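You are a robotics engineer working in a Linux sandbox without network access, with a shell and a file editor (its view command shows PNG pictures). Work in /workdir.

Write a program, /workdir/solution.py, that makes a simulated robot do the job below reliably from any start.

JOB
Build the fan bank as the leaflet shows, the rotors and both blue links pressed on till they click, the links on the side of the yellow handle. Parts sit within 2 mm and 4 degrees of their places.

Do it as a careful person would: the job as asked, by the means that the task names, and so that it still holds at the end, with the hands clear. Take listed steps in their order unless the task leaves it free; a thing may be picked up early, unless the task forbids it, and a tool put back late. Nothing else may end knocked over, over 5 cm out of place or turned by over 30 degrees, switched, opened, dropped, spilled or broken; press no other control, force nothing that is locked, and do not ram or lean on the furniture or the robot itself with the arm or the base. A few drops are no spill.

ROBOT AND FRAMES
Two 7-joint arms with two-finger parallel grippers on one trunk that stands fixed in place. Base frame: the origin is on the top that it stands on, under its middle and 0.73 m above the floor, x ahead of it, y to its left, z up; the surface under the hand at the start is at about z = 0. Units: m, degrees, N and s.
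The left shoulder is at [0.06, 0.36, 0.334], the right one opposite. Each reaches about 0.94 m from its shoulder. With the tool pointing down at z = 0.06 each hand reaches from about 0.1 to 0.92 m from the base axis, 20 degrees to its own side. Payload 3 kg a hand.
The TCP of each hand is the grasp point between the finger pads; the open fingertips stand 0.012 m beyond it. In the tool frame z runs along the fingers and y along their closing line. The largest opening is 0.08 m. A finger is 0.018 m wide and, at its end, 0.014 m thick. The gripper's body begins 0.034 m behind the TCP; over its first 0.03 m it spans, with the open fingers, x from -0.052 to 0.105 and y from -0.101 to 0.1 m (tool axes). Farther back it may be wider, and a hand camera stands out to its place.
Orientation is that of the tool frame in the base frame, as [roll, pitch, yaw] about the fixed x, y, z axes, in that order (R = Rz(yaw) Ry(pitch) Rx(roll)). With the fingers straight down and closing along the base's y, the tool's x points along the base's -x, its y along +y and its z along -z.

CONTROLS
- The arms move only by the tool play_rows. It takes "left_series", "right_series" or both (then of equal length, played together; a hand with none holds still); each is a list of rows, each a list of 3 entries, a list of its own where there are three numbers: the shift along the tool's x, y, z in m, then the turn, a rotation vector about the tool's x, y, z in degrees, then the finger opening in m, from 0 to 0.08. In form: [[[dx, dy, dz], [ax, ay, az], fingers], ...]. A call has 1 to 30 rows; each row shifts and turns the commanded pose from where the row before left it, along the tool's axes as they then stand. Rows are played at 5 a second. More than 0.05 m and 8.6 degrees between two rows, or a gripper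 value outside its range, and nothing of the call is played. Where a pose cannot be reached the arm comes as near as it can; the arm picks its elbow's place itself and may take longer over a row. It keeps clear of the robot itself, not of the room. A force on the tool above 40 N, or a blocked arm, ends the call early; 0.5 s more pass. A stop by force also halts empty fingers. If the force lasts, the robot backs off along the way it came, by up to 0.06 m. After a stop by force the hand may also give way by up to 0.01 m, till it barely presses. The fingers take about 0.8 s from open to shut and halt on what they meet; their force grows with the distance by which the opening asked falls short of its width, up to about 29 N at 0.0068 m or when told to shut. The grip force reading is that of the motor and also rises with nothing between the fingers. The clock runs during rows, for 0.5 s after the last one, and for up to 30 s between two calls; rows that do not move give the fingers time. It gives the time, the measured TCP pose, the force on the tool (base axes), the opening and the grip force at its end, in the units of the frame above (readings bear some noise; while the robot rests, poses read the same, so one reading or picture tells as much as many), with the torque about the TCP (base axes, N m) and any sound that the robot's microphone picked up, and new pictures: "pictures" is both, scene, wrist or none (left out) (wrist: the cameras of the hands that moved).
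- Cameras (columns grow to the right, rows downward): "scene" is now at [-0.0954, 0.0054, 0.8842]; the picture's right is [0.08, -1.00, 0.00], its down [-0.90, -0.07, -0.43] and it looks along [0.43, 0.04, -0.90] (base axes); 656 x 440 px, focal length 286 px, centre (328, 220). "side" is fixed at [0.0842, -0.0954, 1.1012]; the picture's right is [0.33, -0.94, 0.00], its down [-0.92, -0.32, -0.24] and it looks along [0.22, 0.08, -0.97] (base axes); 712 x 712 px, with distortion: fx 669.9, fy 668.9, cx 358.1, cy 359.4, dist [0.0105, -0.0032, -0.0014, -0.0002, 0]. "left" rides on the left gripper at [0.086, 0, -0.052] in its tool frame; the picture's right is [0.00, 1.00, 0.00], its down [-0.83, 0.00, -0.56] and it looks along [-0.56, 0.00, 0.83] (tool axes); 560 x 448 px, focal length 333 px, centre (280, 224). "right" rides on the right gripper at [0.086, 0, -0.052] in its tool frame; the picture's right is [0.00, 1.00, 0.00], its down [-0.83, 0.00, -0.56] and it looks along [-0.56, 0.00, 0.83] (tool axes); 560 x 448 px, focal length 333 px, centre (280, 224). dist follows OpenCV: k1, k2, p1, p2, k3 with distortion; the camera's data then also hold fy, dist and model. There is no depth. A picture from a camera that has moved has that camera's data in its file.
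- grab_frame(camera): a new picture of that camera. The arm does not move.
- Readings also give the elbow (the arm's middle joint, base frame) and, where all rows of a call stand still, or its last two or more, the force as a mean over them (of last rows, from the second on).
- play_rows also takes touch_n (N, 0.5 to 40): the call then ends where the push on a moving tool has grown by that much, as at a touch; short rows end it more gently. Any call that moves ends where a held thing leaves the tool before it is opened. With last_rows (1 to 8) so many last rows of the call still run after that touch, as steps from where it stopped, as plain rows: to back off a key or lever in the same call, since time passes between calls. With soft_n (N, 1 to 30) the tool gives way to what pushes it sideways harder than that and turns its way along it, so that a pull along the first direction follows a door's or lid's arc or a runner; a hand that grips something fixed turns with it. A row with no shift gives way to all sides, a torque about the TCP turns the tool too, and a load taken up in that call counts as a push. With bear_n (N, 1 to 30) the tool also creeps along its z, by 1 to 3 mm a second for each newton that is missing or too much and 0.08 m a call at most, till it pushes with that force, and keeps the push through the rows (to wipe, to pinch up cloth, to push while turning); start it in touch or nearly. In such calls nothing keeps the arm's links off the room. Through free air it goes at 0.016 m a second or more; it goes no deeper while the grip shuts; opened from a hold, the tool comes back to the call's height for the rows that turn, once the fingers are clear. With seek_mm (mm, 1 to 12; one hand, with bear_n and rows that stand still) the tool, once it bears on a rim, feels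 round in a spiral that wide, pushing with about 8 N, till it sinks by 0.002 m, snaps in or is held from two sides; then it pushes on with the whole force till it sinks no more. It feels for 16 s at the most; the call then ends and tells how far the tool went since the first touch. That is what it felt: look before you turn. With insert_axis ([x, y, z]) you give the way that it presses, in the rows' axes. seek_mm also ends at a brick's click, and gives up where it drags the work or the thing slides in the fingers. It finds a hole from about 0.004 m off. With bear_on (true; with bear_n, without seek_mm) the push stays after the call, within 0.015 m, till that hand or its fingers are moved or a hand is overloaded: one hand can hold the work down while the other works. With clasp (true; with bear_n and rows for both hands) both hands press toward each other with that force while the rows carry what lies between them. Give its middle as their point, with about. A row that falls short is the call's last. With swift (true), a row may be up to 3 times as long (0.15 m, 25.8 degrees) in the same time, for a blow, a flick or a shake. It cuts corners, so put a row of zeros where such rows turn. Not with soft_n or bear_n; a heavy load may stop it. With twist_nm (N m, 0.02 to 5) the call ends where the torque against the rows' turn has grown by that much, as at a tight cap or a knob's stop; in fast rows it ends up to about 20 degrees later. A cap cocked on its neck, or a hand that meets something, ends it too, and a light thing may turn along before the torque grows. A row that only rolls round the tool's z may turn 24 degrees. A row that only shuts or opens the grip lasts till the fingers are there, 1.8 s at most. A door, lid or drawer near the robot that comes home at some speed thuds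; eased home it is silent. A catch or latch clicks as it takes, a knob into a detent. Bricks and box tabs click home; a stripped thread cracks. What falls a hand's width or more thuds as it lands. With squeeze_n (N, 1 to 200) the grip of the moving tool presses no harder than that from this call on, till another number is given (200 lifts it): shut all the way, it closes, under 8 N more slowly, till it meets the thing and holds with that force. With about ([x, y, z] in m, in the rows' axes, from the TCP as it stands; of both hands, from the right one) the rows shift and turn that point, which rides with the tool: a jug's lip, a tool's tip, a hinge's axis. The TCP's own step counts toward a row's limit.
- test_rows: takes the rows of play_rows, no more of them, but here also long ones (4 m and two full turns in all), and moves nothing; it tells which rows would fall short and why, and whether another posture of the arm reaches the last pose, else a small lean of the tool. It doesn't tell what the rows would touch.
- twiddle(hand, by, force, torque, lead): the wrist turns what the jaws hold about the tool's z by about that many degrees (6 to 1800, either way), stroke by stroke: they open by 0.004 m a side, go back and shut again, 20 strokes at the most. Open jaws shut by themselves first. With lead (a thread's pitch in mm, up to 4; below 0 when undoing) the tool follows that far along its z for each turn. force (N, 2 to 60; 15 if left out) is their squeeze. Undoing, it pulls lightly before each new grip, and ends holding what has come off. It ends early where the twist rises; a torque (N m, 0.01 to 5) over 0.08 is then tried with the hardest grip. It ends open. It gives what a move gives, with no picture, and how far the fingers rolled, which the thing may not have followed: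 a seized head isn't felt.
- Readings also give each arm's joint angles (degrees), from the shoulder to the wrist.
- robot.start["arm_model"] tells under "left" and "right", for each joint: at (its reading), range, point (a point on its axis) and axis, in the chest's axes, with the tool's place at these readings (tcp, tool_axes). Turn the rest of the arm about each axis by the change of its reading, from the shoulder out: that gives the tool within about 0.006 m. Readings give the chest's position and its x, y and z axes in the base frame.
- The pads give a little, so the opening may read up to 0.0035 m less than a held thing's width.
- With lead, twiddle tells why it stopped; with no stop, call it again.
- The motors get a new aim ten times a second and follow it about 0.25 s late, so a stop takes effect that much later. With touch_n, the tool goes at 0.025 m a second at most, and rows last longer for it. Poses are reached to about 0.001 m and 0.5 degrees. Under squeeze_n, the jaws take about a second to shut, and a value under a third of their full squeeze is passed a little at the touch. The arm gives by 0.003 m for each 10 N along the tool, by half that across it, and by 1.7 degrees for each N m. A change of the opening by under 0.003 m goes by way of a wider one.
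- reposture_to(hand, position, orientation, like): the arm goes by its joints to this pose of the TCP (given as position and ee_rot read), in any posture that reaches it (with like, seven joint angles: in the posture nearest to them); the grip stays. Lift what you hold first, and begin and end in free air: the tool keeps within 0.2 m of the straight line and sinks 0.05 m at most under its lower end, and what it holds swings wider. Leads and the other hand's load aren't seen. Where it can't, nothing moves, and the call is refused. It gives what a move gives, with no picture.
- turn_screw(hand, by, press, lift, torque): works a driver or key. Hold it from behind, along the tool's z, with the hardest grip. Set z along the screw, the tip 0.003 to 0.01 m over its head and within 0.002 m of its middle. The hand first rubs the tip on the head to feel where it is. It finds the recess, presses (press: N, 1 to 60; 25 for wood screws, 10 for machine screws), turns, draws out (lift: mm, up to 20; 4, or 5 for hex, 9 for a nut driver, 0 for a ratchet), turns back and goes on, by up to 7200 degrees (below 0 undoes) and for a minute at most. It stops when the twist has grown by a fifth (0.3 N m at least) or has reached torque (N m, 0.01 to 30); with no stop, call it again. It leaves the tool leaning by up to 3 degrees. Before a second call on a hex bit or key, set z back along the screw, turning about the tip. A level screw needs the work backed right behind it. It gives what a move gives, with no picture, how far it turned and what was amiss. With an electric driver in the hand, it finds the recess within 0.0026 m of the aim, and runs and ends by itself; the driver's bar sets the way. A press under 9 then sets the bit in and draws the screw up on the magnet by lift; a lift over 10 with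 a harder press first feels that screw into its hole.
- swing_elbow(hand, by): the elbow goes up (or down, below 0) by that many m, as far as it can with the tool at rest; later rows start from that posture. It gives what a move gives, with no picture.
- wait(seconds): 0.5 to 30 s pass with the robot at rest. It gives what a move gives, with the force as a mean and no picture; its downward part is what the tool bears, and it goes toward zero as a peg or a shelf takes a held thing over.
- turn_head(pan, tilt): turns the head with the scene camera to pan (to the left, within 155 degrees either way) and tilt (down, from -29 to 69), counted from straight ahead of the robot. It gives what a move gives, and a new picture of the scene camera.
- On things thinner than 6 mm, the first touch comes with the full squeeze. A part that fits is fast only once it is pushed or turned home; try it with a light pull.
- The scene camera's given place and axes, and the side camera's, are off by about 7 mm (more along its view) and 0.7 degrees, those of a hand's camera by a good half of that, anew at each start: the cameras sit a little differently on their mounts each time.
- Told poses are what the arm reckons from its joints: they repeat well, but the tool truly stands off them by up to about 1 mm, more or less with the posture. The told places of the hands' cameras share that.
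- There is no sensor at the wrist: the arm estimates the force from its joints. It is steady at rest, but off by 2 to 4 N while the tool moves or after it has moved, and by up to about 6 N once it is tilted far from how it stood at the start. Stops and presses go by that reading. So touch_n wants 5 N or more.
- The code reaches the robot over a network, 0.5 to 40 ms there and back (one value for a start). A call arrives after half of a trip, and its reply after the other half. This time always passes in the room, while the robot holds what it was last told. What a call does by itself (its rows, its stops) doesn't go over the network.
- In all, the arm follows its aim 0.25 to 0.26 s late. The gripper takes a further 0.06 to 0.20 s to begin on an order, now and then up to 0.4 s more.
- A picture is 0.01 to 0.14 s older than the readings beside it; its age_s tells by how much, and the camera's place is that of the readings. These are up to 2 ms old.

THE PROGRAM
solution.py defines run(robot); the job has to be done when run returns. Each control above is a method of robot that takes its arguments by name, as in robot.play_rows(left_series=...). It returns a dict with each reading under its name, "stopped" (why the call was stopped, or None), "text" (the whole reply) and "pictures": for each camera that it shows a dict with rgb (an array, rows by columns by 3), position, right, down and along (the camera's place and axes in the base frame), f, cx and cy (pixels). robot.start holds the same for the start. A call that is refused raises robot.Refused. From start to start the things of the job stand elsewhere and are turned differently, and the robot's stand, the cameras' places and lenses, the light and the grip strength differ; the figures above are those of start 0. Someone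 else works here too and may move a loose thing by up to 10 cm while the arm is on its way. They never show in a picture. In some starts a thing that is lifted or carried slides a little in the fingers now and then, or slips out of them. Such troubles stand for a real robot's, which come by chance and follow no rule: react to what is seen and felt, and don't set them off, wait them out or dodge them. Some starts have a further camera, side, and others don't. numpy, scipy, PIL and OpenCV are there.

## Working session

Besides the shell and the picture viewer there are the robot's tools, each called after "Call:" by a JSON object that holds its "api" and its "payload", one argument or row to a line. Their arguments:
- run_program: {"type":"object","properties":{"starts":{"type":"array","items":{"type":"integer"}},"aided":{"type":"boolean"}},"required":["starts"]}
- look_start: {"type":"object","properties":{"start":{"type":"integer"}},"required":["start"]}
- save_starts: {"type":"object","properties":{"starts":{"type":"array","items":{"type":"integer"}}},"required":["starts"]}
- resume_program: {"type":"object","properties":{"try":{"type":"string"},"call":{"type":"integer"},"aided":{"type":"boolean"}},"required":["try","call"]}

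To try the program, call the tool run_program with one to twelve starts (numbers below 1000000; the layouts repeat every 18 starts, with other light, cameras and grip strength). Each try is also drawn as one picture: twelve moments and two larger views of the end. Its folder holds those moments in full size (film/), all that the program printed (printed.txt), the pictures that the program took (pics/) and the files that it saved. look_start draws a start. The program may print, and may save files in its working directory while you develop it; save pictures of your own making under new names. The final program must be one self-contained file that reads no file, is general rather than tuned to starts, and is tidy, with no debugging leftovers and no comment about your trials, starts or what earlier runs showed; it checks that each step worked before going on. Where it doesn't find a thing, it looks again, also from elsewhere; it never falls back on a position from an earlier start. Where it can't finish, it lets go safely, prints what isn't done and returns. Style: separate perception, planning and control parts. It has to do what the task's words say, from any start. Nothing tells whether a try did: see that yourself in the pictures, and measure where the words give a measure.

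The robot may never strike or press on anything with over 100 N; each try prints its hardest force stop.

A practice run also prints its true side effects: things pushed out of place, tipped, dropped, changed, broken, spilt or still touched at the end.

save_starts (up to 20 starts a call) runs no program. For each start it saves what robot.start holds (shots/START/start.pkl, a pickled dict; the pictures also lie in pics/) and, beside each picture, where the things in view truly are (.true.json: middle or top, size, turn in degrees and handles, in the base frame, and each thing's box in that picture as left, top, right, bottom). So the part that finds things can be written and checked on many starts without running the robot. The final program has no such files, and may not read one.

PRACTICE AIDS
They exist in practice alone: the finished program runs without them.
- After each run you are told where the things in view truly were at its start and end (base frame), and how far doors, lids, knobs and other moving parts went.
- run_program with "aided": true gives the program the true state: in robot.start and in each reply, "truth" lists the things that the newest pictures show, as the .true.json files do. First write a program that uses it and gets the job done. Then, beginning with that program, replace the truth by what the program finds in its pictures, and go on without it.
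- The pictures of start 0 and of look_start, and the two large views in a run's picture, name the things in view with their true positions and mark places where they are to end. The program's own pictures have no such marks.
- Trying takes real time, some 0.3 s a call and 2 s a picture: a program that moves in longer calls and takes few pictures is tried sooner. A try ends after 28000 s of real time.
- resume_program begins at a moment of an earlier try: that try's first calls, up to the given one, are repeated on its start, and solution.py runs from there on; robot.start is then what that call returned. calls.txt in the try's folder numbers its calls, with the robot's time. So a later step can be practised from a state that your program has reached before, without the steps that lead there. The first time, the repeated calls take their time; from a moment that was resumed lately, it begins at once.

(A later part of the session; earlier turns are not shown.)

```bash
cd /workdir && cat build.sh && wc -l dev/*.py && ls runs
```

```text
#!/bin/sh
# build.sh extra-files... : the modules, then the given dev files, into solution.py
cd /workdir/dev
{ for f in p1_base p2_parts p3_edges p4_find p5_arm p6_plan p7_control "$@"; do cat $f.py; printf '\n\n'; done; } | sed -e :a -e '/^\n*$/{$d;N;ba' -e '}' > ../solution.py
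python -m py_compile ../solution.py
    94 dev/base.py
    54 dev/dbg.py
    35 dev/e1.py
    28 dev/e2.py
    42 dev/e3.py
    44 dev/e4.py
    50 dev/e5.py
    44 dev/e6.py
    44 dev/e7.py
     1 dev/env.py
    21 dev/geo.py
    81 dev/kin.py
    13 dev/mont.py
   178 dev/p1_base.py
   162 dev/p2_parts.py
   237 dev/p3_edges.py
   279 dev/p4_find.py
   117 dev/p5_arm.py
   363 dev/p6_plan.py
   170 dev/p7_control.py
   327 dev/p8_job.py
    15 dev/t_balls.py
    62 dev/t_cal.py
    24 dev/t_car.py
    30 dev/t_col.py
    60 dev/t_dim.py
    43 dev/t_dim2.py
    24 dev/t_dim3.py
    20 dev/t_f1.py
    21 dev/t_f2.py
    16 dev/t_kin.py
    12 dev/t_lay.py
    16 dev/t_leaf.py
    19 dev/t_m.py
    20 dev/t_mast.py
    34 dev/t_plan.py
    10 dev/t_stand.py
    33 dev/tools.py
  2843 total
002_start0
003_start0
004_start0
005_start0
006_start0
007_start0
008_start0
008_start1
009_start1
009_start10
009_start13
009_start3
009_start6
009_start8
010_start0
011_start1
011_start2
011_start3
011_start4
011_start5
011_start6
```

```bash
cd /workdir && cat dev/p1_base.py dev/p2_parts.py
```

```text
import contextlib
import copy
import itertools

import cv2
import numpy as np
from scipy import ndimage
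from scipy.spatial import ConvexHull
from scipy.spatial.transform import Rotation

MM = 0.001
X, Y, Z = np.eye(3)


# ======================================================================================
# Geometry
# ======================================================================================

def unit(v):
    v = np.asarray(v, float)
    return v / np.maximum(np.linalg.norm(v, axis=-1, keepdims=True), 1e-12)


def dot(a, b):
    return np.sum(a * b, -1)


def apply(R, v):
    return np.einsum("...ij,...j->...i", R, v)


def spin(axis, angle):
    """Rotation matrices about a unit axis, for one angle or an array of angles in radians."""
    x, y, z = axis
    K = np.array([[0, -z, y], [z, 0, -x], [-y, x, 0]])
    a = np.asarray(angle, float)[..., None, None]
    return np.eye(3) + np.sin(a) * K + (1 - np.cos(a)) * (K @ K)


def turn(axis, degrees):
    return spin(axis, np.radians(degrees))


def wrap(degrees, period=360.0):
    return (degrees + period / 2) % period - period / 2


def heading(v):
    return np.degrees(np.arctan2(v[1], v[0]))


def angle_between(u, v):
    return np.degrees(np.arccos(np.clip(unit(u) @ unit(v), -1, 1)))


class Pose:
    """A rigid placement: position p and rotation matrix R."""

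    def __init__(self, p=(0, 0, 0), R=None):
        self.p = np.array(p, float)
        self.R = np.eye(3) if R is None else np.array(R, float)

    def __matmul__(self, other):
        return Pose(self.p + self.R @ other.p, self.R @ other.R)

    def __call__(self, points):
        return np.asarray(points, float) @ self.R.T + self.p

    def inv(self):
        return Pose(-self.R.T @ self.p, self.R.T)

    def shifted(self, by):
        return Pose(self.p + by, self.R)

    def raised(self, by):
        return self.shifted(by * Z)

    def nudged(self, step):
        """Shifted by step[:3] and turned about its own origin by the rotation vector step[3:]."""
        return Pose(self.p + step[:3], Rotation.from_rotvec(step[3:]).as_matrix() @ self.R)

    def step_to(self, other):
        return np.r_[other.p - self.p, Rotation.from_matrix(other.R @ self.R.T).as_rotvec()]

    def gap_to(self, other):
        """Distance in m and angle in degrees to another pose."""
        step = self.step_to(other)
        return np.linalg.norm(step[:3]), np.degrees(np.linalg.norm(step[3:]))

    @property
    def yaw(self):
        return heading(self.R[:, 0])

    @property
    def tilt(self):
        return angle_between(self.R[:, 2], Z)


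def level(p, yaw=0.0):
    return Pose(p, turn(Z, yaw))


def flattened(pose, z):
    return level((*pose.p[:2], z), pose.yaw)


def corners(xs, ys, zs):
    """Corners of a box whose bounds are given in mm."""
    return np.array(list(itertools.product(xs, ys, zs)), float) * MM


def bevelled(box, bevel):
    """Corners of a box whose edges are cut back by so many mm."""
    outer = np.array(box.bounds, float)
    inner = outer + [bevel, -bevel]
    return np.vstack([corners(*np.where(axis[:, None], outer, inner)) for axis in np.eye(3)])


def circle(radius, z, at=(0, 0), n=24):
    """Points of a level circle whose measures are given in mm."""
    a = np.arange(n) * 2 * np.pi / n
    return np.c_[at[0] + radius * np.cos(a), at[1] + radius * np.sin(a), np.full(n, z)] * MM


def lathe(profile, at=(0, 0), n=24):
    """Vertices of an upright solid of revolution; the profile lists (radius, z) in mm."""
    return np.vstack([circle(radius, z, at, n) for radius, z in profile])


class Solid:
    """A convex body, kept as its bounding planes."""

    def __init__(self, vertices):
        self.vertices = np.asarray(vertices, float)
        planes = np.unique(ConvexHull(self.vertices).equations.round(7), axis=0)
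        self.normals, self.offsets = planes[:, :3], planes[:, 3]

    def distance(self, points):
        """A lower bound of each point's distance, below zero inside."""
        return (points @ self.normals.T + self.offsets).max(-1)

    def hides(self, eye, points, margin):
        """Whether the sight line from the eye to each point passes through the body, grown by the margin."""
        start = self.normals @ eye + self.offsets - margin
        rate = (points - eye) @ self.normals.T
        t = -start / np.where(np.abs(rate) < 1e-12, 1e-12, rate)
        enter = np.where(rate < 0, t, -np.inf).max(1)
        leave = np.where(rate >= 0, t, np.inf).min(1)
        return (enter < leave) & (enter < 1) & (leave > 0)


class Box:
    """A box with bounds in mm along the axes of a pose, grown all round by a radius in mm."""

    def __init__(self, xs, ys, zs, radius=0.0, pose=Pose()):
        self.bounds, self.radius, self.pose = (xs, ys, zs), radius, pose

    def at(self, pose):
        return Box(*self.bounds, self.radius, pose @ self.pose)

    def corners(self):
        return self.pose(corners(*self.bounds))


class Obstacles:
    """A set of boxes that tells how far points are from the nearest of them."""

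    def __init__(self, boxes):
        bounds = np.array([box.bounds for box in boxes], float) * MM
        self.axes = np.concatenate([box.pose.R for box in boxes], 1)
        self.middles = np.array([box.pose.p @ box.pose.R for box in boxes]) + bounds.mean(2)
        self.halves = np.ptp(bounds, axis=2) / 2
        self.radii = np.array([box.radius for box in boxes]) * MM

    def distance(self, points):
        beyond = np.abs((points @ self.axes).reshape(*points.shape[:-1], -1, 3) - self.middles) - self.halves
        outside = np.sqrt((np.maximum(beyond, 0) ** 2).sum(-1))
        return (outside + np.minimum(beyond.max(-1), 0) - self.radii).min(-1)
# ======================================================================================
# The kit and the bench. Measures are in mm, in each thing's own frame.
# ======================================================================================

PITCH = 94.0                     # from one fan to the next
HOLE = 41.25                     # from a fan's middle to its corner holes, along x and y
SLOTS = (-PITCH, 0.0, PITCH)
HOLES = [(x, y) for x in (-HOLE, HOLE) for y in (-HOLE, HOLE)]
PINS = [(x, slot + y) for slot in SLOTS for x, y in HOLES]

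# The board's frame lies in the middle of its top, with x away from the robot.
BOARD_TOP = 14.0
BOARD = Box((-150, 150), (-410, 410), (-BOARD_TOP, 0))
RAILS = [Box((28, 150), (y - 6, y + 6), (0, 9)) for y in (-85, 85)]
STANDS = [level(np.array([105, y, 8]) * MM, 90) for y in (-195, -245)]
STAND = Box((-13, 13), (-8, 8), (-8, 0))
CARRIER_ON_BOARD = Pose(np.array([-60, 0, 5]) * MM)
LEAFLET_ON_BOARD = Pose(np.array([175, 0, -BOARD_TOP]) * MM)
TABLE = Box((-430, 390), (-620, 620), (-100, -BOARD_TOP))
WALLS = [Box((390, 900), (-2000, 2000), (-500, 2000)), Box((-2000, 2000), (-1200, -620), (-500, 2000))]

# The leaflet's frame lies in the middle of its front foot, from which it leans back.
LEAFLET = Box((0, 170), (-210, 210), (0, 305), pose=Pose(R=turn(Y, 30)))

# The carrier's frame lies on its plate in the middle of the pins, with x toward its lip.
CARRIER = [Box((-62, 54), (-152, 152), (-5, 0)), Box((39, 54), (-152, 152), (0, 15)),
           Box((-43.3, -39), (-138, 138), (0, 14.5))]

FINGER_REACH = 12.0              # of the fingertips beyond the tool's point
FINGER_HALF = 9.0


def tool_turn(yaw, lean=0.0):
    """The tool pointing down, leant about its closing line (above 0 lifts the camera) and turned about z."""
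    return turn(Z, yaw) @ turn(Y, lean) @ np.diag([-1.0, 1.0, -1.0])


def grip_at(x, y, floor, yaw, lean):
    """The tool over the point x, y of a part, with the lowest edge of its fingertips at the height floor."""
    depth = FINGER_REACH * np.cos(np.radians(lean)) + FINGER_HALF * abs(np.sin(np.radians(lean)))
    return Pose(np.array([x, y, floor + depth]) * MM, tool_turn(yaw, lean))


class Kind:
    """One kind of loose part.

    boxes is its bulk. The fingers meet it over the point grip, down to the height given third, where it is
    width wide, and come at it with that opening. grip_yaws are the tool's turns that hold it, and turns those
    about its own z that leave it the same. seats are its places on the carrier, the last entry mm of the way
    to them are guided by pins or a hub, and clicks tells whether it snaps in there.
    """

    def __init__(self, name, boxes, grip, width, opening, grip_yaws, turns, seats, entry, clicks):
        self.name, self.boxes, self.grip, self.grip_yaws, self.turns = name, boxes, grip, grip_yaws, turns
        self.width, self.opening, self.entry, self.clicks = width * MM, opening * MM, entry * MM, clicks
        self.seats = [level(np.array(seat[:3]) * MM, seat[3]) for seat in seats]
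        self.radius = 0.7 * np.linalg.norm(self.points()[:, :2], axis=1).max() / MM

    def points(self):
        return np.vstack([box.corners() for box in self.boxes])


ALL_ROUND = tuple(range(0, 360, 30))

# Its frame lies on the plate in the middle of the holes, with x away from the handle.
FILTER = Kind("dust filter", [Box((-48, 48), (-144, 144), (-3, 0)), Box((-60, -48), (-25, 25), (-3, 15))],
              grip=(-54, 0, 2.5), width=50, opening=64, grip_yaws=(0, 180), turns=(0,),
              seats=[(0, 0, 3, 0)], entry=14.5, clicks=False)

# Its frame lies in the middle of its top. It is held by the hub.
HOUSING = Kind("housing", [Box((-46, 46), (-46, 46), (-25, 0))],
               grip=(0, 0, -19.5), width=24, opening=37, grip_yaws=ALL_ROUND, turns=(0, 90, 180, 270),
               seats=[(0, slot, 28, 0) for slot in SLOTS], entry=11.5, clicks=False)

# Its frame lies in the middle of its label.
ROTOR = Kind("rotor", [Box((-16, 16), (-16, 16), (-20, 0))]
             + [Box((-38, 38), (-17, 17), (-20, -8), pose=level((0, 0, 0), yaw)) for yaw in range(0, 180, 45)],
             grip=(0, 0, -6.8), width=32, opening=45, grip_yaws=ALL_ROUND, turns=ALL_ROUND,
             seats=[(0, slot, 27, 0) for slot in SLOTS], entry=21, clicks=True)

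# Its frame lies between the roots of its pins, with x along their row and z away from their tips.
LINK_PIN = 5.75
LINK = Kind("link", [Box((-13, 13), (-4.5, 4.5), (0, 13)), Box((-7.4, 7.4), (-1.6, 1.6), (-7, 0))],
            grip=(0, 0, 2.5), width=26, opening=37, grip_yaws=(90, 270), turns=(0, 180),
            seats=[(-HOLE, y, 28, 90) for y in (-PITCH / 2, PITCH / 2)], entry=7, clicks=True)

KINDS = (FILTER, HOUSING, ROTOR, LINK)


class Part:
    """A part as last seen."""

    def __init__(self, kind, pose):
        self.kind, self.pose = kind, pose

    def boxes(self):
        return [box.at(self.pose) for box in self.kind.boxes]

    def is_like(self, other):
        """Whether both are sightings of the same part."""
        return self.kind is other.kind and self.pose.gap_to(other.pose)[0] < min(0.6 * self.kind.width, 0.02)

    def shift_to(self, pose):
        """How far the part's body moves at most on going to a pose in which it would look as in this one."""
        points = self.kind.boxes[0].corners()
        turns = [heading(pose.R.T @ self.pose.R[:, 0])] if self.kind is ROTOR else self.kind.turns
        return min(np.linalg.norm(pose(level((0, 0, 0), yaw)(points)) - self.pose(points), axis=1).max()
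                   for yaw in turns)


class Bench:
    """What is known of the bench: where its fixtures are, the loose parts and those that are fitted."""

    def __init__(self, board, leaflet_on_board):
        self.leaflet_on_board = flattened(leaflet_on_board, -BOARD_TOP * MM)
        self.board = flattened(board, BOARD_TOP * MM)
        self.loose, self.fitted = [], {}

    @property
    def carrier(self):
        return self.board @ CARRIER_ON_BOARD

    @property
    def leaflet(self):
        return self.board @ self.leaflet_on_board

    def seat(self, kind, index):
        return self.carrier @ kind.seats[index]

    def open_seats(self, kind):
        return [index for index in range(len(kind.seats)) if (kind, index) not in self.fitted]

    def loose_of(self, kind):
        return [part for part in self.loose if part.kind is kind]

    def lacks(self, kind):
        return len(self.loose_of(kind)) < len(self.open_seats(kind))

    def large_things(self):
        return [box.at(self.board) for box in WALLS] + [LEAFLET.at(self.leaflet)]

    def fixtures(self):
        on_board = (TABLE, BOARD, *RAILS, *(STAND.at(stand) for stand in STANDS))
        return [box.at(self.board) for box in on_board] + [box.at(self.carrier) for box in CARRIER]

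    def small_things(self, but=None, within=None):
        """All that lies on the table, but for one part and any round part whose middle is near a point."""
        boxes = self.fixtures()
        for part in self.loose + list(self.fitted.values()):
            around = (within is not None and part.kind in (HOUSING, ROTOR)
                      and np.linalg.norm((part.pose.p - within)[:2]) < 0.02)
            if part is not but and not around:
                boxes += part.boxes()
        return Obstacles(boxes)

    def floors_near(self, point, radius):
        """The heights of what a part with that radius in mm may rest on at this point."""
        things = Obstacles(self.fixtures() + [box for part in self.fitted.values() for box in part.boxes()])
        heights = np.arange(70) * MM
        probes = point * [1, 1, 0] + np.vstack([np.zeros(3), circle(radius, 0, n=8)])
        inside = things.distance(probes[:, None] + heights[:, None] * Z) < 0.5 * MM
        return np.unique((inside * heights).max(1))
```

```bash
cd /workdir && cat dev/p8_job.py dev/dbg.py
```

```text
# ======================================================================================
# Control: looking over the bench
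# ======================================================================================

START_HEIGHT = 0.42
UNSEEN = Box((200, 1500), (-1500, 1500), (-500, 320))      # where things may stand before they have been seen
HEAD_TURNS = ((0, 62), (-20, 62), (20, 62), (0, 50))

# The tool's yaws and leans to choose from and the distance, for each look at the pins.
PIN_LOOKS = (((0,), (25,), 0.23), ((-60, -75, -90, -105), (0, 12), 0.2), ((150, 165, 180, 195, 210), (0, 12), 0.2),
             ((60, 75, 90, 105), (0, 12), 0.2), ((0,), (0,), 0.19),
             ((-30, -45), (12, 25), 0.21), ((30, 45), (12, 25), 0.21))

# Points in the board's frame over which the table is searched, in mm.
SEARCH_POINTS = ((80, -300), (-120, -300), (-30, 0), (-120, 300), (80, 300), (0, 480), (-270, 150), (-270, -150),
                 (0, -480), (100, 0), (260, 350), (260, -350), (-280, 450), (-280, -450))


class Unfinished(Exception):
    """The job cannot go on."""


class Station:
    """Both arms at the bench: one works while the other is parked."""

    def __init__(self, robot):
        self.rig = Rig(robot)
        self.arms = left, right = Arm(self.rig, "left"), Arm(self.rig, "right")
        left.planner, right.planner = Planner(left.chain, right.chain), Planner(right.chain, left.chain)
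        self.arm, self.bench = right, None

    def biases(self, change=0.3):
        return {arm: change * (arm is not self.arm) for arm in self.arms}

    def use(self, arm):
        if arm is not self.arm:
            self.arm.travel(PARKED)
            self.arm = arm
        return arm

    def prepare(self):
        """Find the bench, calibrate both hand cameras on the carrier's pins and find the parts."""
        for arm in self.arms:
            arm.glide(arm.pose.raised(START_HEIGHT - arm.height), stride=0.03)
        for arm, other in (self.arms, self.arms[::-1]):
            arm.planner.set_room([UNSEEN], other.joints)
            arm.travel(PARKED)
        self.find_bench()
        for arm, y in zip(self.arms[::-1], (-0.3, 0.3)):
            self.calibrate(self.use(arm))
            self.look_over(self.bench.board((-0.02, y, 0)), 0.42)
        self.look_over(self.bench.board((0.02, 0, 0)), 0.38)

    def find_bench(self):
        for pan, tilt in HEAD_TURNS:
            self.bench = find_bench(View(self.rig.picture("scene")))
            if self.bench:
                return self.note_room()
            self.rig.call("turn_head", pan=pan, tilt=tilt)
        raise Unfinished("the work board and the leaflet are not to be seen")

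    def note_room(self):
        for arm in self.arms:
            arm.planner.set_room(self.bench.large_things())

    def calibrate(self, arm):
        bench, sightings = self.bench, []
        for yaws, leans, distance in PIN_LOOKS:
            options = [(*arm.planner.outlook(bench.carrier((0, y, 0)), distance, arm.hand, arm.joints, yaws, leans), y)
                       for y in (0, -0.05, 0.05)]
            cost, q, _ = min(options, key=lambda option: option[0] + 3 * abs(option[2]))
            if cost < 1.3 and len(sightings) < 5:
                try:
                    arm.travel(q)
                except Trouble as trouble:
                    print(trouble)
                view = arm.look()
                pose = find_pins(view, bench.carrier)
                sightings += [(view, pose)] if pose else []
        if len(sightings) < 2:
            raise Unfinished("the carrier's pins are not to be seen")
        correction, carrier = calibrate(sightings, bench.carrier)
        arm.mount = arm.mount @ correction
        bench.board = flattened(carrier @ CARRIER_ON_BOARD.inv(), BOARD_TOP * MM)
        self.note_room()

    def view_of(self, point, distance, leans=(17, 34)):
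        """A picture of the point from about that distance, by the arm that gets there best."""
        yaws = np.array(ALL_ROUND) + self.arm.planner.random.uniform(-15, 15)
        options = [(*arm.planner.outlook(point, distance, arm.hand, arm.joints, yaws, leans), arm, bias)
                   for arm, bias in self.biases(0.6).items()]
        _, q, arm, _ = min(options, key=lambda option: option[0] + option[3])
        if q is not None:
            try:
                self.use(arm).travel(q)
            except Trouble as trouble:
                print(trouble)
        return self.arm.look()

    def look_over(self, point, distance, kinds=KINDS, leans=(17, 34)):
        take_stock(self.view_of(point, distance, leans), self.bench, kinds)

    def search(self, kind):
        """Look over the table, stretch by stretch, till a loose part of that kind turns up."""
        for distance, point in itertools.product((0.33, 0.24), SEARCH_POINTS):
            self.look_over(self.bench.board(np.array([*point, 0]) * MM), distance, [kind])
            if self.bench.loose_of(kind):
                return
        raise Unfinished(f"no loose {kind.name} is to be found")


# ======================================================================================
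# Control: the job
# ======================================================================================

MOST_MOVES = 45
NEAR = 3.5 * MM                  # how far over first contact the last look is taken
WIDE_DOUBT, NARROW_DOUBT = spread(3, 1, 0.3, 0.7), spread(0.6, 0.4, 0.1, 0.2)


class Job(Station):
    """Fits the parts in the leaflet's order, one move at a time."""

    def __init__(self, robot):
        super().__init__(robot)
        self.failed = []             # tool poses at which a grip did not work

    def work(self):
        self.prepare()
        for _ in range(MOST_MOVES):
            kind = next((kind for kind in KINDS if self.bench.open_seats(kind)), None)
            if kind is None and self.inspect():
                return
            try:
                if kind:
                    self.move(self.next_part(kind))
            except Trouble as trouble:
                print(trouble)
                self.recover()
        raise Unfinished("too many moves went wrong")

    def next_part(self, kind):
        """The loose part of that kind to go on with. A link is seen from near first, to tell how it lies."""
        bench = self.bench
        if not bench.loose_of(kind):
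            self.search(kind)
        part = min(bench.loose_of(kind), key=lambda part: urgency(bench, part, self.arm.pose, self.failed))
        if kind is LINK:
            self.look_over(part.pose.p, 0.15, [LINK], leans=(34, 25, 17))
            near = [link for link in bench.loose_of(LINK) if link.pose.gap_to(part.pose)[0] < 0.04]
            if not near:
                raise Trouble("the link is not where it was seen")
            part = min(near, key=lambda link: link.pose.gap_to(part.pose)[0])
        return part

    def move(self, part):
        """Take a part and bring it to its goal or, failing that, back to where it lay."""
        plan = self.approach(part)
        self.take(part, plan.grip)
        if part.kind.clicks and is_started(self.bench, part):
            goal = min(plan.goals, key=lambda goal: goal.pose.gap_to(part.pose)[1])
            self.press(goal.pose @ plan.grip.tool, part.kind)
            return self.release(goal, plan.grip)
        back = [Goal("spot", part.pose, Pose(), 0.0)]
        for goals in (plan.goals, plan.goals, plan.goals, back, back):
            try:
                return self.release(self.put(goals, plan.grip), plan.grip)
            except Trouble as trouble:
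                if self.arm.load is None:
                    raise
                print(trouble)
                if goals is back:
                    self.failed.append(part.pose @ plan.grip.tool)
        raise Trouble(f"the {part.kind.name} has nowhere to go")

    def approach(self, part):
        """Hover over a part, planning anew while it is found to lie otherwise than thought."""
        for _ in range(4):
            plan = plan_move(self.biases(), self.bench, part, self.failed)
            if plan.arm is None:
                self.failed.append(part.pose)
                raise Trouble(f"there is no way to take the {part.kind.name}")
            arm = self.use(plan.arm)
            arm.set_fingers(plan.grip.opening)
            arm.travel(plan.posture)
            if self.remeasure(part) < 5 * MM:
                return plan
        raise Trouble(f"the {part.kind.name} does not keep its place")

    def remeasure(self, part):
        """Bring a part's pose up to date; tells by how much it has changed."""
        pose = measure(self.arm.look(), part, self.bench)
        if pose is None:
            self.bench.loose.remove(part)
            self.failed.append(self.arm.pose)
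            raise Trouble(f"the {part.kind.name} is not where it was seen")
        change, part.pose = part.shift_to(pose), pose
        return change

    def take(self, part, grip):
        arm = self.arm
        low = part.pose @ grip.tool
        over = part.pose(part.kind.points())[:, 2].max() - low(finger_points(grip.opening))[:, 2].min() + NEAR
        arm.settle(arm.hand.hover(low))
        blocked = arm.sink(low.p[2] + over, stride=5 * MM) > 2 * MM
        if not blocked:
            if self.remeasure(part) > 5 * MM:
                raise Trouble(f"the {part.kind.name} has moved")
            low = part.pose @ grip.tool
            arm.settle(low.raised(over))
            blocked = arm.sink(low.p[2]) > 2 * MM
        if blocked or not arm.grasp(part, grip.width):
            self.failed.append(low)
            arm.set_fingers(grip.opening)
            raise Trouble(f"the fingers did not get hold of the {part.kind.name}")
        self.bench.loose.remove(part)

    def put(self, goals, grip):
        """Bring the load to the best of the goals and set it down there; gives that goal."""
        arm, kind = self.arm, self.arm.load.kind
        arm.rise()
        arm.load.pose = measure_hold(arm.look(), arm.pose, arm.load) or arm.load.pose
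        held = Grip(arm.load.pose.inv(), grip.width, grip.opening, 0.0)
        _, goal, q = choose_goal(arm.planner, self.bench, arm.load, held, goals, arm.joints)
        if goal is None:
            raise Trouble(f"there is no way to set the {kind.name} down")
        arm.travel(q)
        low = self.aim(goal, WIDE_DOUBT)
        arm.settle(arm.hand.hover(low))
        if goal.place != "spot":
            over = goal.entry + NEAR
            if arm.sink(low.p[2] + over, stride=5 * MM) > 2 * MM:
                raise Trouble(f"something is in the way of the {kind.name}")
            low = self.aim(goal, NARROW_DOUBT)
            arm.settle(low.raised(over))
        if goal.place == "seat":
            self.press(low, kind)
        elif arm.sink(low.p[2] - 5 * MM) > 8 * MM and goal.place == "stand":
            raise Trouble("the link did not go into the stand")
        return goal

    def aim(self, goal, doubt):
        """Measure the load and its goal in one picture; gives the tool pose that brings the one to the other."""
        arm, load = self.arm, self.arm.load
        view = arm.look()
        load.pose = measure_hold(view.blocked_by(blockers_of(*self.bench.fitted.values())), arm.pose, load) or load.pose
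        view = view.blocked_by(blockers_of(Part(load.kind, arm.pose @ load.pose)))
        if goal.place == "seat":
            goal.frame = measure_carrier(view, self.bench.fitted, goal.frame, doubt) or goal.frame
        elif goal.place == "stand":
            goal.frame = measure_stand(view, goal.frame, doubt) or goal.frame
        return goal.pose @ load.pose.inv()

    def press(self, low, kind):
        """Push the load down to the tool pose low, harder each time, till it is home."""
        arm, clicks = self.arm, self.rig.clicks
        for force in (TOUCH, 14.0, 22.0):
            arm.sink(low.p[2] - 3 * MM - GIVE * force, force)
            left = arm.height - low.p[2]
            if self.rig.clicks > clicks if kind.clicks else left < 1.5 * MM:
                return
            if left > 0.6 * kind.entry:
                break
        if left > 1.0 * MM:
            raise Trouble(f"the {kind.name} stopped {left / MM:.0f} mm over its seat")

    def release(self, goal, grip):
        """Let the load go, rise and see whether it stays at its goal."""
        arm, bench = self.arm, self.bench
        part = Part(arm.load.kind, arm.pose @ arm.load.pose)
        arm.let_go(grip.opening)
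        arm.rise()
        if goal.place == "seat" and is_seated(arm.look(), bench, part.kind, goal.index, goal.frame):
            bench.fitted[part.kind, goal.index] = Part(part.kind, bench.seat(part.kind, goal.index))
        else:
            bench.loose.append(part)
            if goal.place == "seat":
                raise Trouble(f"the {part.kind.name} does not sit right")

    def recover(self):
        """Empty the hand gently, lift it and look at the stretch of table where it was."""
        point = self.arm.pose.p * [1, 1, 0]
        self.empty_hand()
        self.look_over(point, 0.3)

    def empty_hand(self):
        arm = self.arm
        with contextlib.suppress(Trouble):
            if arm.load:
                arm.sink(0.0, stride=5 * MM)
        arm.let_go(max(arm.width + 0.01, arm.opening) if arm.opening == 0 else arm.opening)
        arm.rise()

    def inspect(self):
        """See from above whether all is still in its seat; what is not counts as loose again."""
        bench = self.bench
        doubtful = [key for key in bench.fitted if key[0] is not FILTER]
        for y, distance in ((0, 0.24), (-0.06, 0.17), (0.06, 0.17)):
            if doubtful:
                view = self.view_of(bench.carrier((0, y, 0.028)), distance, leans=(34, 17))
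                doubtful = [key for key in doubtful if not is_seated(view, bench, *key, bench.carrier)]
        for key in doubtful:
            del bench.fitted[key]
        if doubtful:
            self.look_over(bench.carrier.p, 0.3)
        return not doubtful

    def finish(self):
        """Leave both hands empty and parked, and tell what is not done."""
        if self.bench:
            self.empty_hand()
            with contextlib.suppress(Trouble):
                self.arm.travel(PARKED)
        for kind in KINDS:
            missing = len(self.bench.open_seats(kind) if self.bench else kind.seats)
            if missing:
                print(f"Not done: {missing} of {len(kind.seats)} {kind.name} not fitted.")


def run(robot):
    job = Job(robot)
    try:
        job.work()
        print("The fan bank is built.")
    except (Unfinished, Trouble) as reason:
        print(f"Stopping: {reason}.")
    job.finish()
import pickle,time
np.set_printoptions(precision=2,suppress=True,linewidth=200)
def ps(p): return 'None' if p is None else '%s %s'%((p.p*1000).round(1),Rotation.from_matrix(p.R).as_euler('xyz',degrees=True).round(1))
class D: n=0; job=None; share=0; calls=0
def log(*a): print('[%d %.0fs]'%(D.calls,D.job.rig.readings['clock'] if D.job else 0),*a)
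def hook(owner,name,after=None,before=None):
    g=globals(); f=g[name] if owner is None else getattr(owner,name)
    def w(*a,**k):
        if before: before(*a,**k)
        r=f(*a,**k)
        if after: after(r,*a,**k)
        return r
    if owner is None: g[name]=w
    else: setattr(owner,name,w)
def _call(r,rig,control,**k):
    D.calls+=1
    t=[l for l in r['text'].splitlines() if l.startswith(('heard','stopped','refused')) or 'out of reach' in l]
    if r.get('stopped') and not t: t=[r['stopped']]
    t=[l for l in t if 'as much as was asked' not in l]
    if t: log('   !',control,' | '.join(t)[:230])
    if 'truth' in r and r['truth']: D.truth=r['truth']
hook(Rig,'call',_call)
def pp(p): return None if p is None else (p.p,p.R)
def _look(v,arm):
    D.n+=1; b=D.job.bench
    pickle.dump(dict(rgb=v.rgb,position=v.camera.p,right=v.camera.R[:,0],down=v.camera.R[:,1],along=v.camera.R[:,2],f=v.focal[0],cx=v.centre[0]+.5,cy=v.centre[1]+.5,
        tool=pp(arm.pose),w=arm.width,mount=pp(arm.mount),side=arm.side,load=arm.load and (KINDS.index(arm.load.kind),pp(arm.load.pose)),q=arm.joints,
        board=pp(b.board),leaf=pp(b.leaflet_on_board),loose=[(KINDS.index(p.kind),pp(p.pose)) for p in b.loose],fitted=[(KINDS.index(k),i) for k,i in b.fitted],
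        truth=arm.rig.readings.get('truth')),open('v%03d.pkl'%D.n,'wb'))
hook(Arm,'look',_look)
hook(Job,'__init__',lambda r,j,robot: setattr(D,'job',j))
def _fit(r,*a,**k): D.share=r.share
hook(None,'fit_model',_fit); hook(None,'best_fit',_fit); hook(None,'refine',_fit)
def near_truth(kind,pose):
    T=[t for t in D.job.rig.readings.get('truth') or [] if kind.name.split()[-1] in t['name']]
    if not T or pose is None: return ''
    t=min(T,key=lambda t:np.linalg.norm(pose.p-t['centre'])); return '  TRUE %s y%s t%s'%(np.array(t['centre'])*1000,t.get('yaw'),t.get('tilt'))
def dp(a,b): return 'None' if b is None else 'd%s %s'%((a.step_to(b)[:3]*1000).round(1),np.degrees(a.step_to(b)[3:]).round(1))
hook(None,'measure',lambda r,v,p,b: log('  v%d measure'%D.n,p.kind.name,ps(r),dp(p.pose,r),'%.2f'%D.share,near_truth(p.kind,r)))
hook(None,'measure_hold',lambda r,v,t,l: log('  v%d hold'%D.n,dp(l.pose,r),'%.2f'%Fit(v,LOOKS[l.kind].held,t@(r or l.pose)).share))
hook(None,'measure_carrier',lambda r,v,b,g,d: log('  v%d carrier'%D.n,dp(g,r),'%.2f'%D.share))
hook(None,'measure_stand',lambda r,v,g,d: log('  v%d stand'%D.n,dp(g,r),'%.2f'%D.share))
hook(None,'calibrate',lambda r,s,c: log('calib',len(s),'mount',ps(r[0]),'carrier',ps(r[1])))
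hook(None,'take_stock',lambda r,v,b,k: log('v%d stock'%D.n,' '.join('%s(%d,%d,%d/t%d)'%(p.kind.name.split()[-1][0].upper(),*(p.pose.p*1000),p.pose.tilt) for p in b.loose)))
def _plan(m,arms,b,part,failed=()):
    if m.arm: t=part.pose@m.grip.tool; log('PLAN',part.kind.name,ps(part.pose),m.arm.side,'cost %.1f lean %d open %d'%(m.cost,np.degrees(np.arcsin(t.R[2,0])),m.grip.opening*1000),m.goals[0].place,np.degrees(m.posture).round().astype(int))
hook(None,'plan_move',_plan)
hook(Arm,'sink',lambda r,a,h,force=7,stride=0: log('    sink to %.1f F%d left %.1f'%(h*1000,force,r*1000),'F',np.array(a.reading('wrist_force'))))
hook(Arm,'grasp',lambda r,a,p,w: log('    grasp',r,'%.1f'%(a.width*1000),a.reading('grip_force')))
hook(Job,'press',lambda r,j,low,k: log('    pressed',k.name,'left %.1f'%((j.arm.height-low.p[2])*1000),dp(low,j.arm.pose)))
hook(None,'is_seated',lambda r,v,b,k,i,c: log('  SEATED' if r else '  NOT SEATED',k.name,i))

T0=time.time()
hook(Job,'finish',lambda r,j: log('REAL %.0fs cpu %.0fs'%(time.time()-T0,time.process_time())))
```

```bash
cd /workdir && cat dev/p3_edges.py
```

```text
# ======================================================================================
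# Perception: pictures, and fitting the edges of a model to them
# ======================================================================================

CHANNELS = {
    "r": lambda r, g, b: r,
    "g": lambda r, g, b: g,
    "b": lambda r, g, b: b,
    "light": lambda r, g, b: (r + g + b) / 3,
    "white": lambda r, g, b: np.minimum(r, b),
    "red": lambda r, g, b: r - 0.7 * g - 0.3 * b,
    "blue": lambda r, g, b: b - g,
    "yellow": lambda r, g, b: (r + g) / 2 - b,
    "gold": lambda r, g, b: np.minimum(r, 1.25 * g) - 1.5 * b,
    "pink": lambda r, g, b: (r + b) / 2 - g,
    "teal": lambda r, g, b: g - r,
}

# The first and last hue in degrees, and the least saturation.
COLOURS = {"teal": (155, 202, 0.22), "blue": (207, 250, 0.33), "yellow": (40, 65, 0.55), "red": (345, 381, 0.45)}


class View:
    """One picture with the pose of its camera and the bodies that block its sight."""

    def __init__(self, picture, camera=None, blockers=()):
        self.rgb = np.asarray(picture["rgb"])
        self.camera = camera or told_camera(picture)
        self.focal = np.array([picture["f"], picture.get("fy", picture["f"])], float)
        self.centre = np.array([picture["cx"], picture["cy"]], float) - 0.5
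        self.dist = np.array(picture.get("dist", np.zeros(5)), float)
        self.blockers = list(blockers)
        self._channels = {}

    def blocked_by(self, blockers):
        """The same view with more bodies in its way, each a pose and a solid."""
        view = copy.copy(self)
        view.blockers = self.blockers + blockers
        return view

    def within(self, frame):
        """The same view for poses that are given in this frame."""
        view, back = copy.copy(self), frame.inv()
        view.camera, view.blockers = back @ self.camera, [(back @ pose, solid) for pose, solid in self.blockers]
        return view

    def channel(self, name):
        if name not in self._channels:
            mixed = CHANNELS[name](*cv2.split(self.rgb.astype(np.float32)))
            self._channels[name] = cv2.GaussianBlur(mixed, (0, 0), 0.7)
        return self._channels[name]

    def mask(self, colour):
        first, last, least = COLOURS[colour]
        smooth = cv2.GaussianBlur(self.rgb.astype(np.float32) / 255, (0, 0), 0.8)
        hue, saturation, value = cv2.split(cv2.cvtColor(smooth, cv2.COLOR_RGB2HSV))
        return ((hue - first) % 360 < last - first) & (saturation > least) & (value > 0.1)

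    def depth(self, points):
        return self.camera.inv()(points)[..., 2]

    def project(self, points, camera=None):
        local = (camera or self.camera).inv()(points)
        depth = np.maximum(local[..., 2], 1e-3)
        x, y = local[..., 0] / depth, local[..., 1] / depth
        if self.dist.any():
            k1, k2, p1, p2, k3 = self.dist
            r2 = np.minimum(x * x + y * y, 2.0)
            gain = 1 + r2 * (k1 + r2 * (k2 + r2 * k3))
            x, y = (x * gain + 2 * p1 * x * y + p2 * (r2 + 2 * x * x),
                    y * gain + 2 * p2 * x * y + p1 * (r2 + 2 * y * y))
        return np.stack([x, y], -1) * self.focal + self.centre

    def rays(self, pixels):
        K = np.array([[self.focal[0], 0, self.centre[0]], [0, self.focal[1], self.centre[1]], [0, 0, 1]])
        flat = cv2.undistortPoints(np.asarray(pixels, float).reshape(-1, 1, 2), K, self.dist)[:, 0]
        return unit(np.c_[flat, np.ones(len(flat))] @ self.camera.R.T)

    def on_plane(self, pixels, z):
        rays = self.rays(pixels)
        return self.camera.p + rays * ((z - self.camera.p[2]) / np.minimum(rays[:, 2:], -1e-3))

    def sees(self, points, border=3.0):
        pixels = self.project(points)
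        seen = np.all((pixels > border) & (pixels < np.array(self.rgb.shape[1::-1]) - 1 - border), 1)
        for pose, solid in self.blockers:
            back = pose.inv()
            seen &= ~solid.hides(back(self.camera.p), back(points), 1.0 * MM)
        return seen

    def sample(self, channel, pixels):
        return ndimage.map_coordinates(self.channel(channel), [pixels[..., 1], pixels[..., 0]],
                                       order=1, mode="nearest")


def told_camera(picture):
    axes = np.stack([picture["right"], picture["down"], picture["along"]], 1)
    return Pose(picture["position"], Rotation.from_matrix(axes).as_matrix())


class Outline:
    """The outline of a convex cloud of model points, along which a colour channel steps.

    sign is 1 where the channel is higher inside and -1 where it is lower; with no channel, any step counts.
    keep picks the stretches that can be trusted; behind lists solids of the same part that may hide it.
    """

    def __init__(self, vertices, channel=None, sign=1, keep=None, behind=(), spacing=3.0):
        self.vertices, self.channel, self.sign = vertices, channel, sign
        self.keep, self.behind, self.spacing = keep, behind, spacing

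    def at(self, pose):
        """The same outline in a frame in which its part has this pose."""
        behind = [Solid(pose(solid.vertices)) for solid in self.behind]
        keep = self.keep and (lambda points: self.keep(pose.inv()(points)))
        return Outline(pose(self.vertices), self.channel, self.sign, keep, behind, self.spacing)

    def unsigned(self):
        return Outline(self.vertices, None, 1, self.keep, self.behind, self.spacing)

    def hidden_by(self, solids):
        return Outline(self.vertices, self.channel, self.sign, self.keep, [*self.behind, *solids], self.spacing)

    def trace(self, view, pose):
        """Visible points of the outline, in the part's frame, with their outward normals in the picture."""
        world = pose(self.vertices)
        if view.depth(world).min() < 0.005:
            return np.zeros((0, 3)), np.zeros((0, 2))
        pixels = view.project(world)
        ring = cv2.convexHull(pixels.astype(np.float32), returnPoints=False)[:, 0]
        after = np.roll(ring, -1)
        sides = pixels[after] - pixels[ring]
        ends = np.r_[0, np.cumsum(np.linalg.norm(sides, axis=1))]
        count = int(np.clip(ends[-1] / self.spacing, 12, 200))
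        at = (np.arange(count) + 0.5) * ends[-1] / count
        k = np.clip(np.searchsorted(ends, at) - 1, 0, len(ring) - 1)
        share = ((at - ends[k]) / np.maximum(ends[k + 1] - ends[k], 1e-9))[:, None]
        points = self.vertices[ring[k]] * (1 - share) + self.vertices[after[k]] * share
        normals = unit(sides[k][:, ::-1] * [1, -1])
        eye = pose.inv()(view.camera.p)
        seen = view.sees(pose(points))
        for solid in self.behind:
            seen &= ~solid.hides(eye, points, 0.5 * MM)
        if self.keep:
            seen &= self.keep(points)
        return points[seen], normals[seen]


def find_steps(view, outline, pixels, normals, reach):
    """Offset along each normal to the outline's colour step within reach, and how steep that step is."""
    offsets = np.arange(-reach - 1.5, reach + 1.51, 0.5)
    lines = pixels[:, None] + normals[:, None] * offsets[:, None]
    across = normals[:, None, ::-1] * [1, -1]

    def fall(channel):
        profile = sum(view.sample(channel, lines + side * across) for side in (-0.7, 0, 0.7)) / 3
        return (profile[:, :-4] - profile[:, 4:]) / 2

    slope = outline.sign * fall(outline.channel) if outline.channel else np.sqrt(sum(fall(c) ** 2 for c in "rgb") / 3)
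    offsets = offsets[2:-2]
    inner = slope[:, 1:-1]
    peaks = np.where((inner >= slope[:, :-2]) & (inner >= slope[:, 2:]), inner, 0)
    best = (np.sqrt(np.maximum(peaks, 0)) / (1 + (offsets[1:-1] / reach) ** 2)).argmax(1)
    rows = np.arange(len(best))
    a, b, c = (slope[rows, best + i] for i in range(3))
    fine = np.clip(0.5 * (a - c) / np.minimum(a - 2 * b + c, -1e-6), -0.5, 0.5)
    return offsets[best + 1] + 0.5 * fine, peaks[rows, best]


class Matches:
    """Points of a model's outlines, each with the place in a picture where its edge was found."""

    def __init__(self, view, outlines, pose, reach):
        self.view = view
        parts = [(np.zeros((0, 3)), np.zeros((0, 2)), np.zeros((0, 2)), np.zeros(0))]
        for outline in outlines:
            points, normals = outline.trace(view, pose)
            if len(points):
                pixels = view.project(pose(points))
                offset, steepness = find_steps(view, outline, pixels, normals, reach)
                parts.append((points, normals, pixels + normals * offset[:, None],
                              np.clip((steepness - 1.5) / 4.0, 0, 1)))
        self.points, self.normals, self.found, self.weights = map(np.concatenate, zip(*parts))

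    def misses(self, pose, camera=None):
        """By how many pixels each point misses its edge."""
        return dot(self.view.project(pose(self.points), camera) - self.found, self.normals)


class Fit:
    """A model's pose with the share of its visible outlines that the picture bears out."""

    def __init__(self, view, outlines, pose):
        matches = Matches(view, outlines, pose, 2)
        self.pose = pose
        self.support = np.sqrt(matches.weights) * np.exp(-(matches.misses(pose) / 1.1) ** 2)
        self.share = self.support.sum() / max(len(self.support), 40)
        self.good = self.share > 0.55


def spread(shift, height, tilt, yaw):
    """How far a guess may be off: sideways and up in mm, in tilt and yaw in degrees."""
    return np.r_[np.array([shift, shift, height]) * MM, np.radians([tilt, tilt, yaw])]


def robust_step(misses, weights, drift, doubt, reach):
    """The change of the unknowns that brings misses(change) near zero, leaving out stray edges.

    drift is how far the unknowns have come from their guess, and doubt how far that guess may be off.
    """
    count = len(doubt)
    base = misses(np.zeros(count))
    J = np.stack([(misses(1e-5 * e) - base) / 1e-5 for e in np.eye(count)], 1)
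    prior, step = np.diag(1 / doubt ** 2), np.zeros(count)
    for cut in np.array([1.5, 1.0, 0.7, 0.6]) * reach:
        trust = weights * np.maximum(1 - ((base + J @ step) / cut) ** 2, 0) ** 2
        step = -np.linalg.solve(J.T @ (J * trust[:, None]) + prior, J.T @ (trust * base) + prior @ drift)
    return step


def fit_model(view, outlines, guess, doubt, reaches=(8, 5, 3, 2, 2), start=None):
    """Pull a model's outlines onto the picture's edges, looking for them so many pixels away in each round."""
    pose = start or guess
    for reach in reaches:
        matches = Matches(view, outlines, pose, reach)
        pose = pose.nudged(robust_step(lambda step: matches.misses(pose.nudged(step)), matches.weights,
                                       guess.step_to(pose), doubt, reach))
    return Fit(view, outlines, pose)


def best_fit(view, outlines, guesses, doubt):
    """Fit from many guesses, going on with the better ones after each stage."""
    field = [(guess, None) for guess in guesses]
    for reaches in ((10, 6), (5, 3), (3, 2, 2)):
        field = [(guess, fit_model(view, outlines, guess, doubt, reaches, fit and fit.pose)) for guess, fit in field]
        field = sorted(field, key=lambda entry: -entry[1].share)[:max(3, len(field) // 3)]
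    return field[0][1]
```

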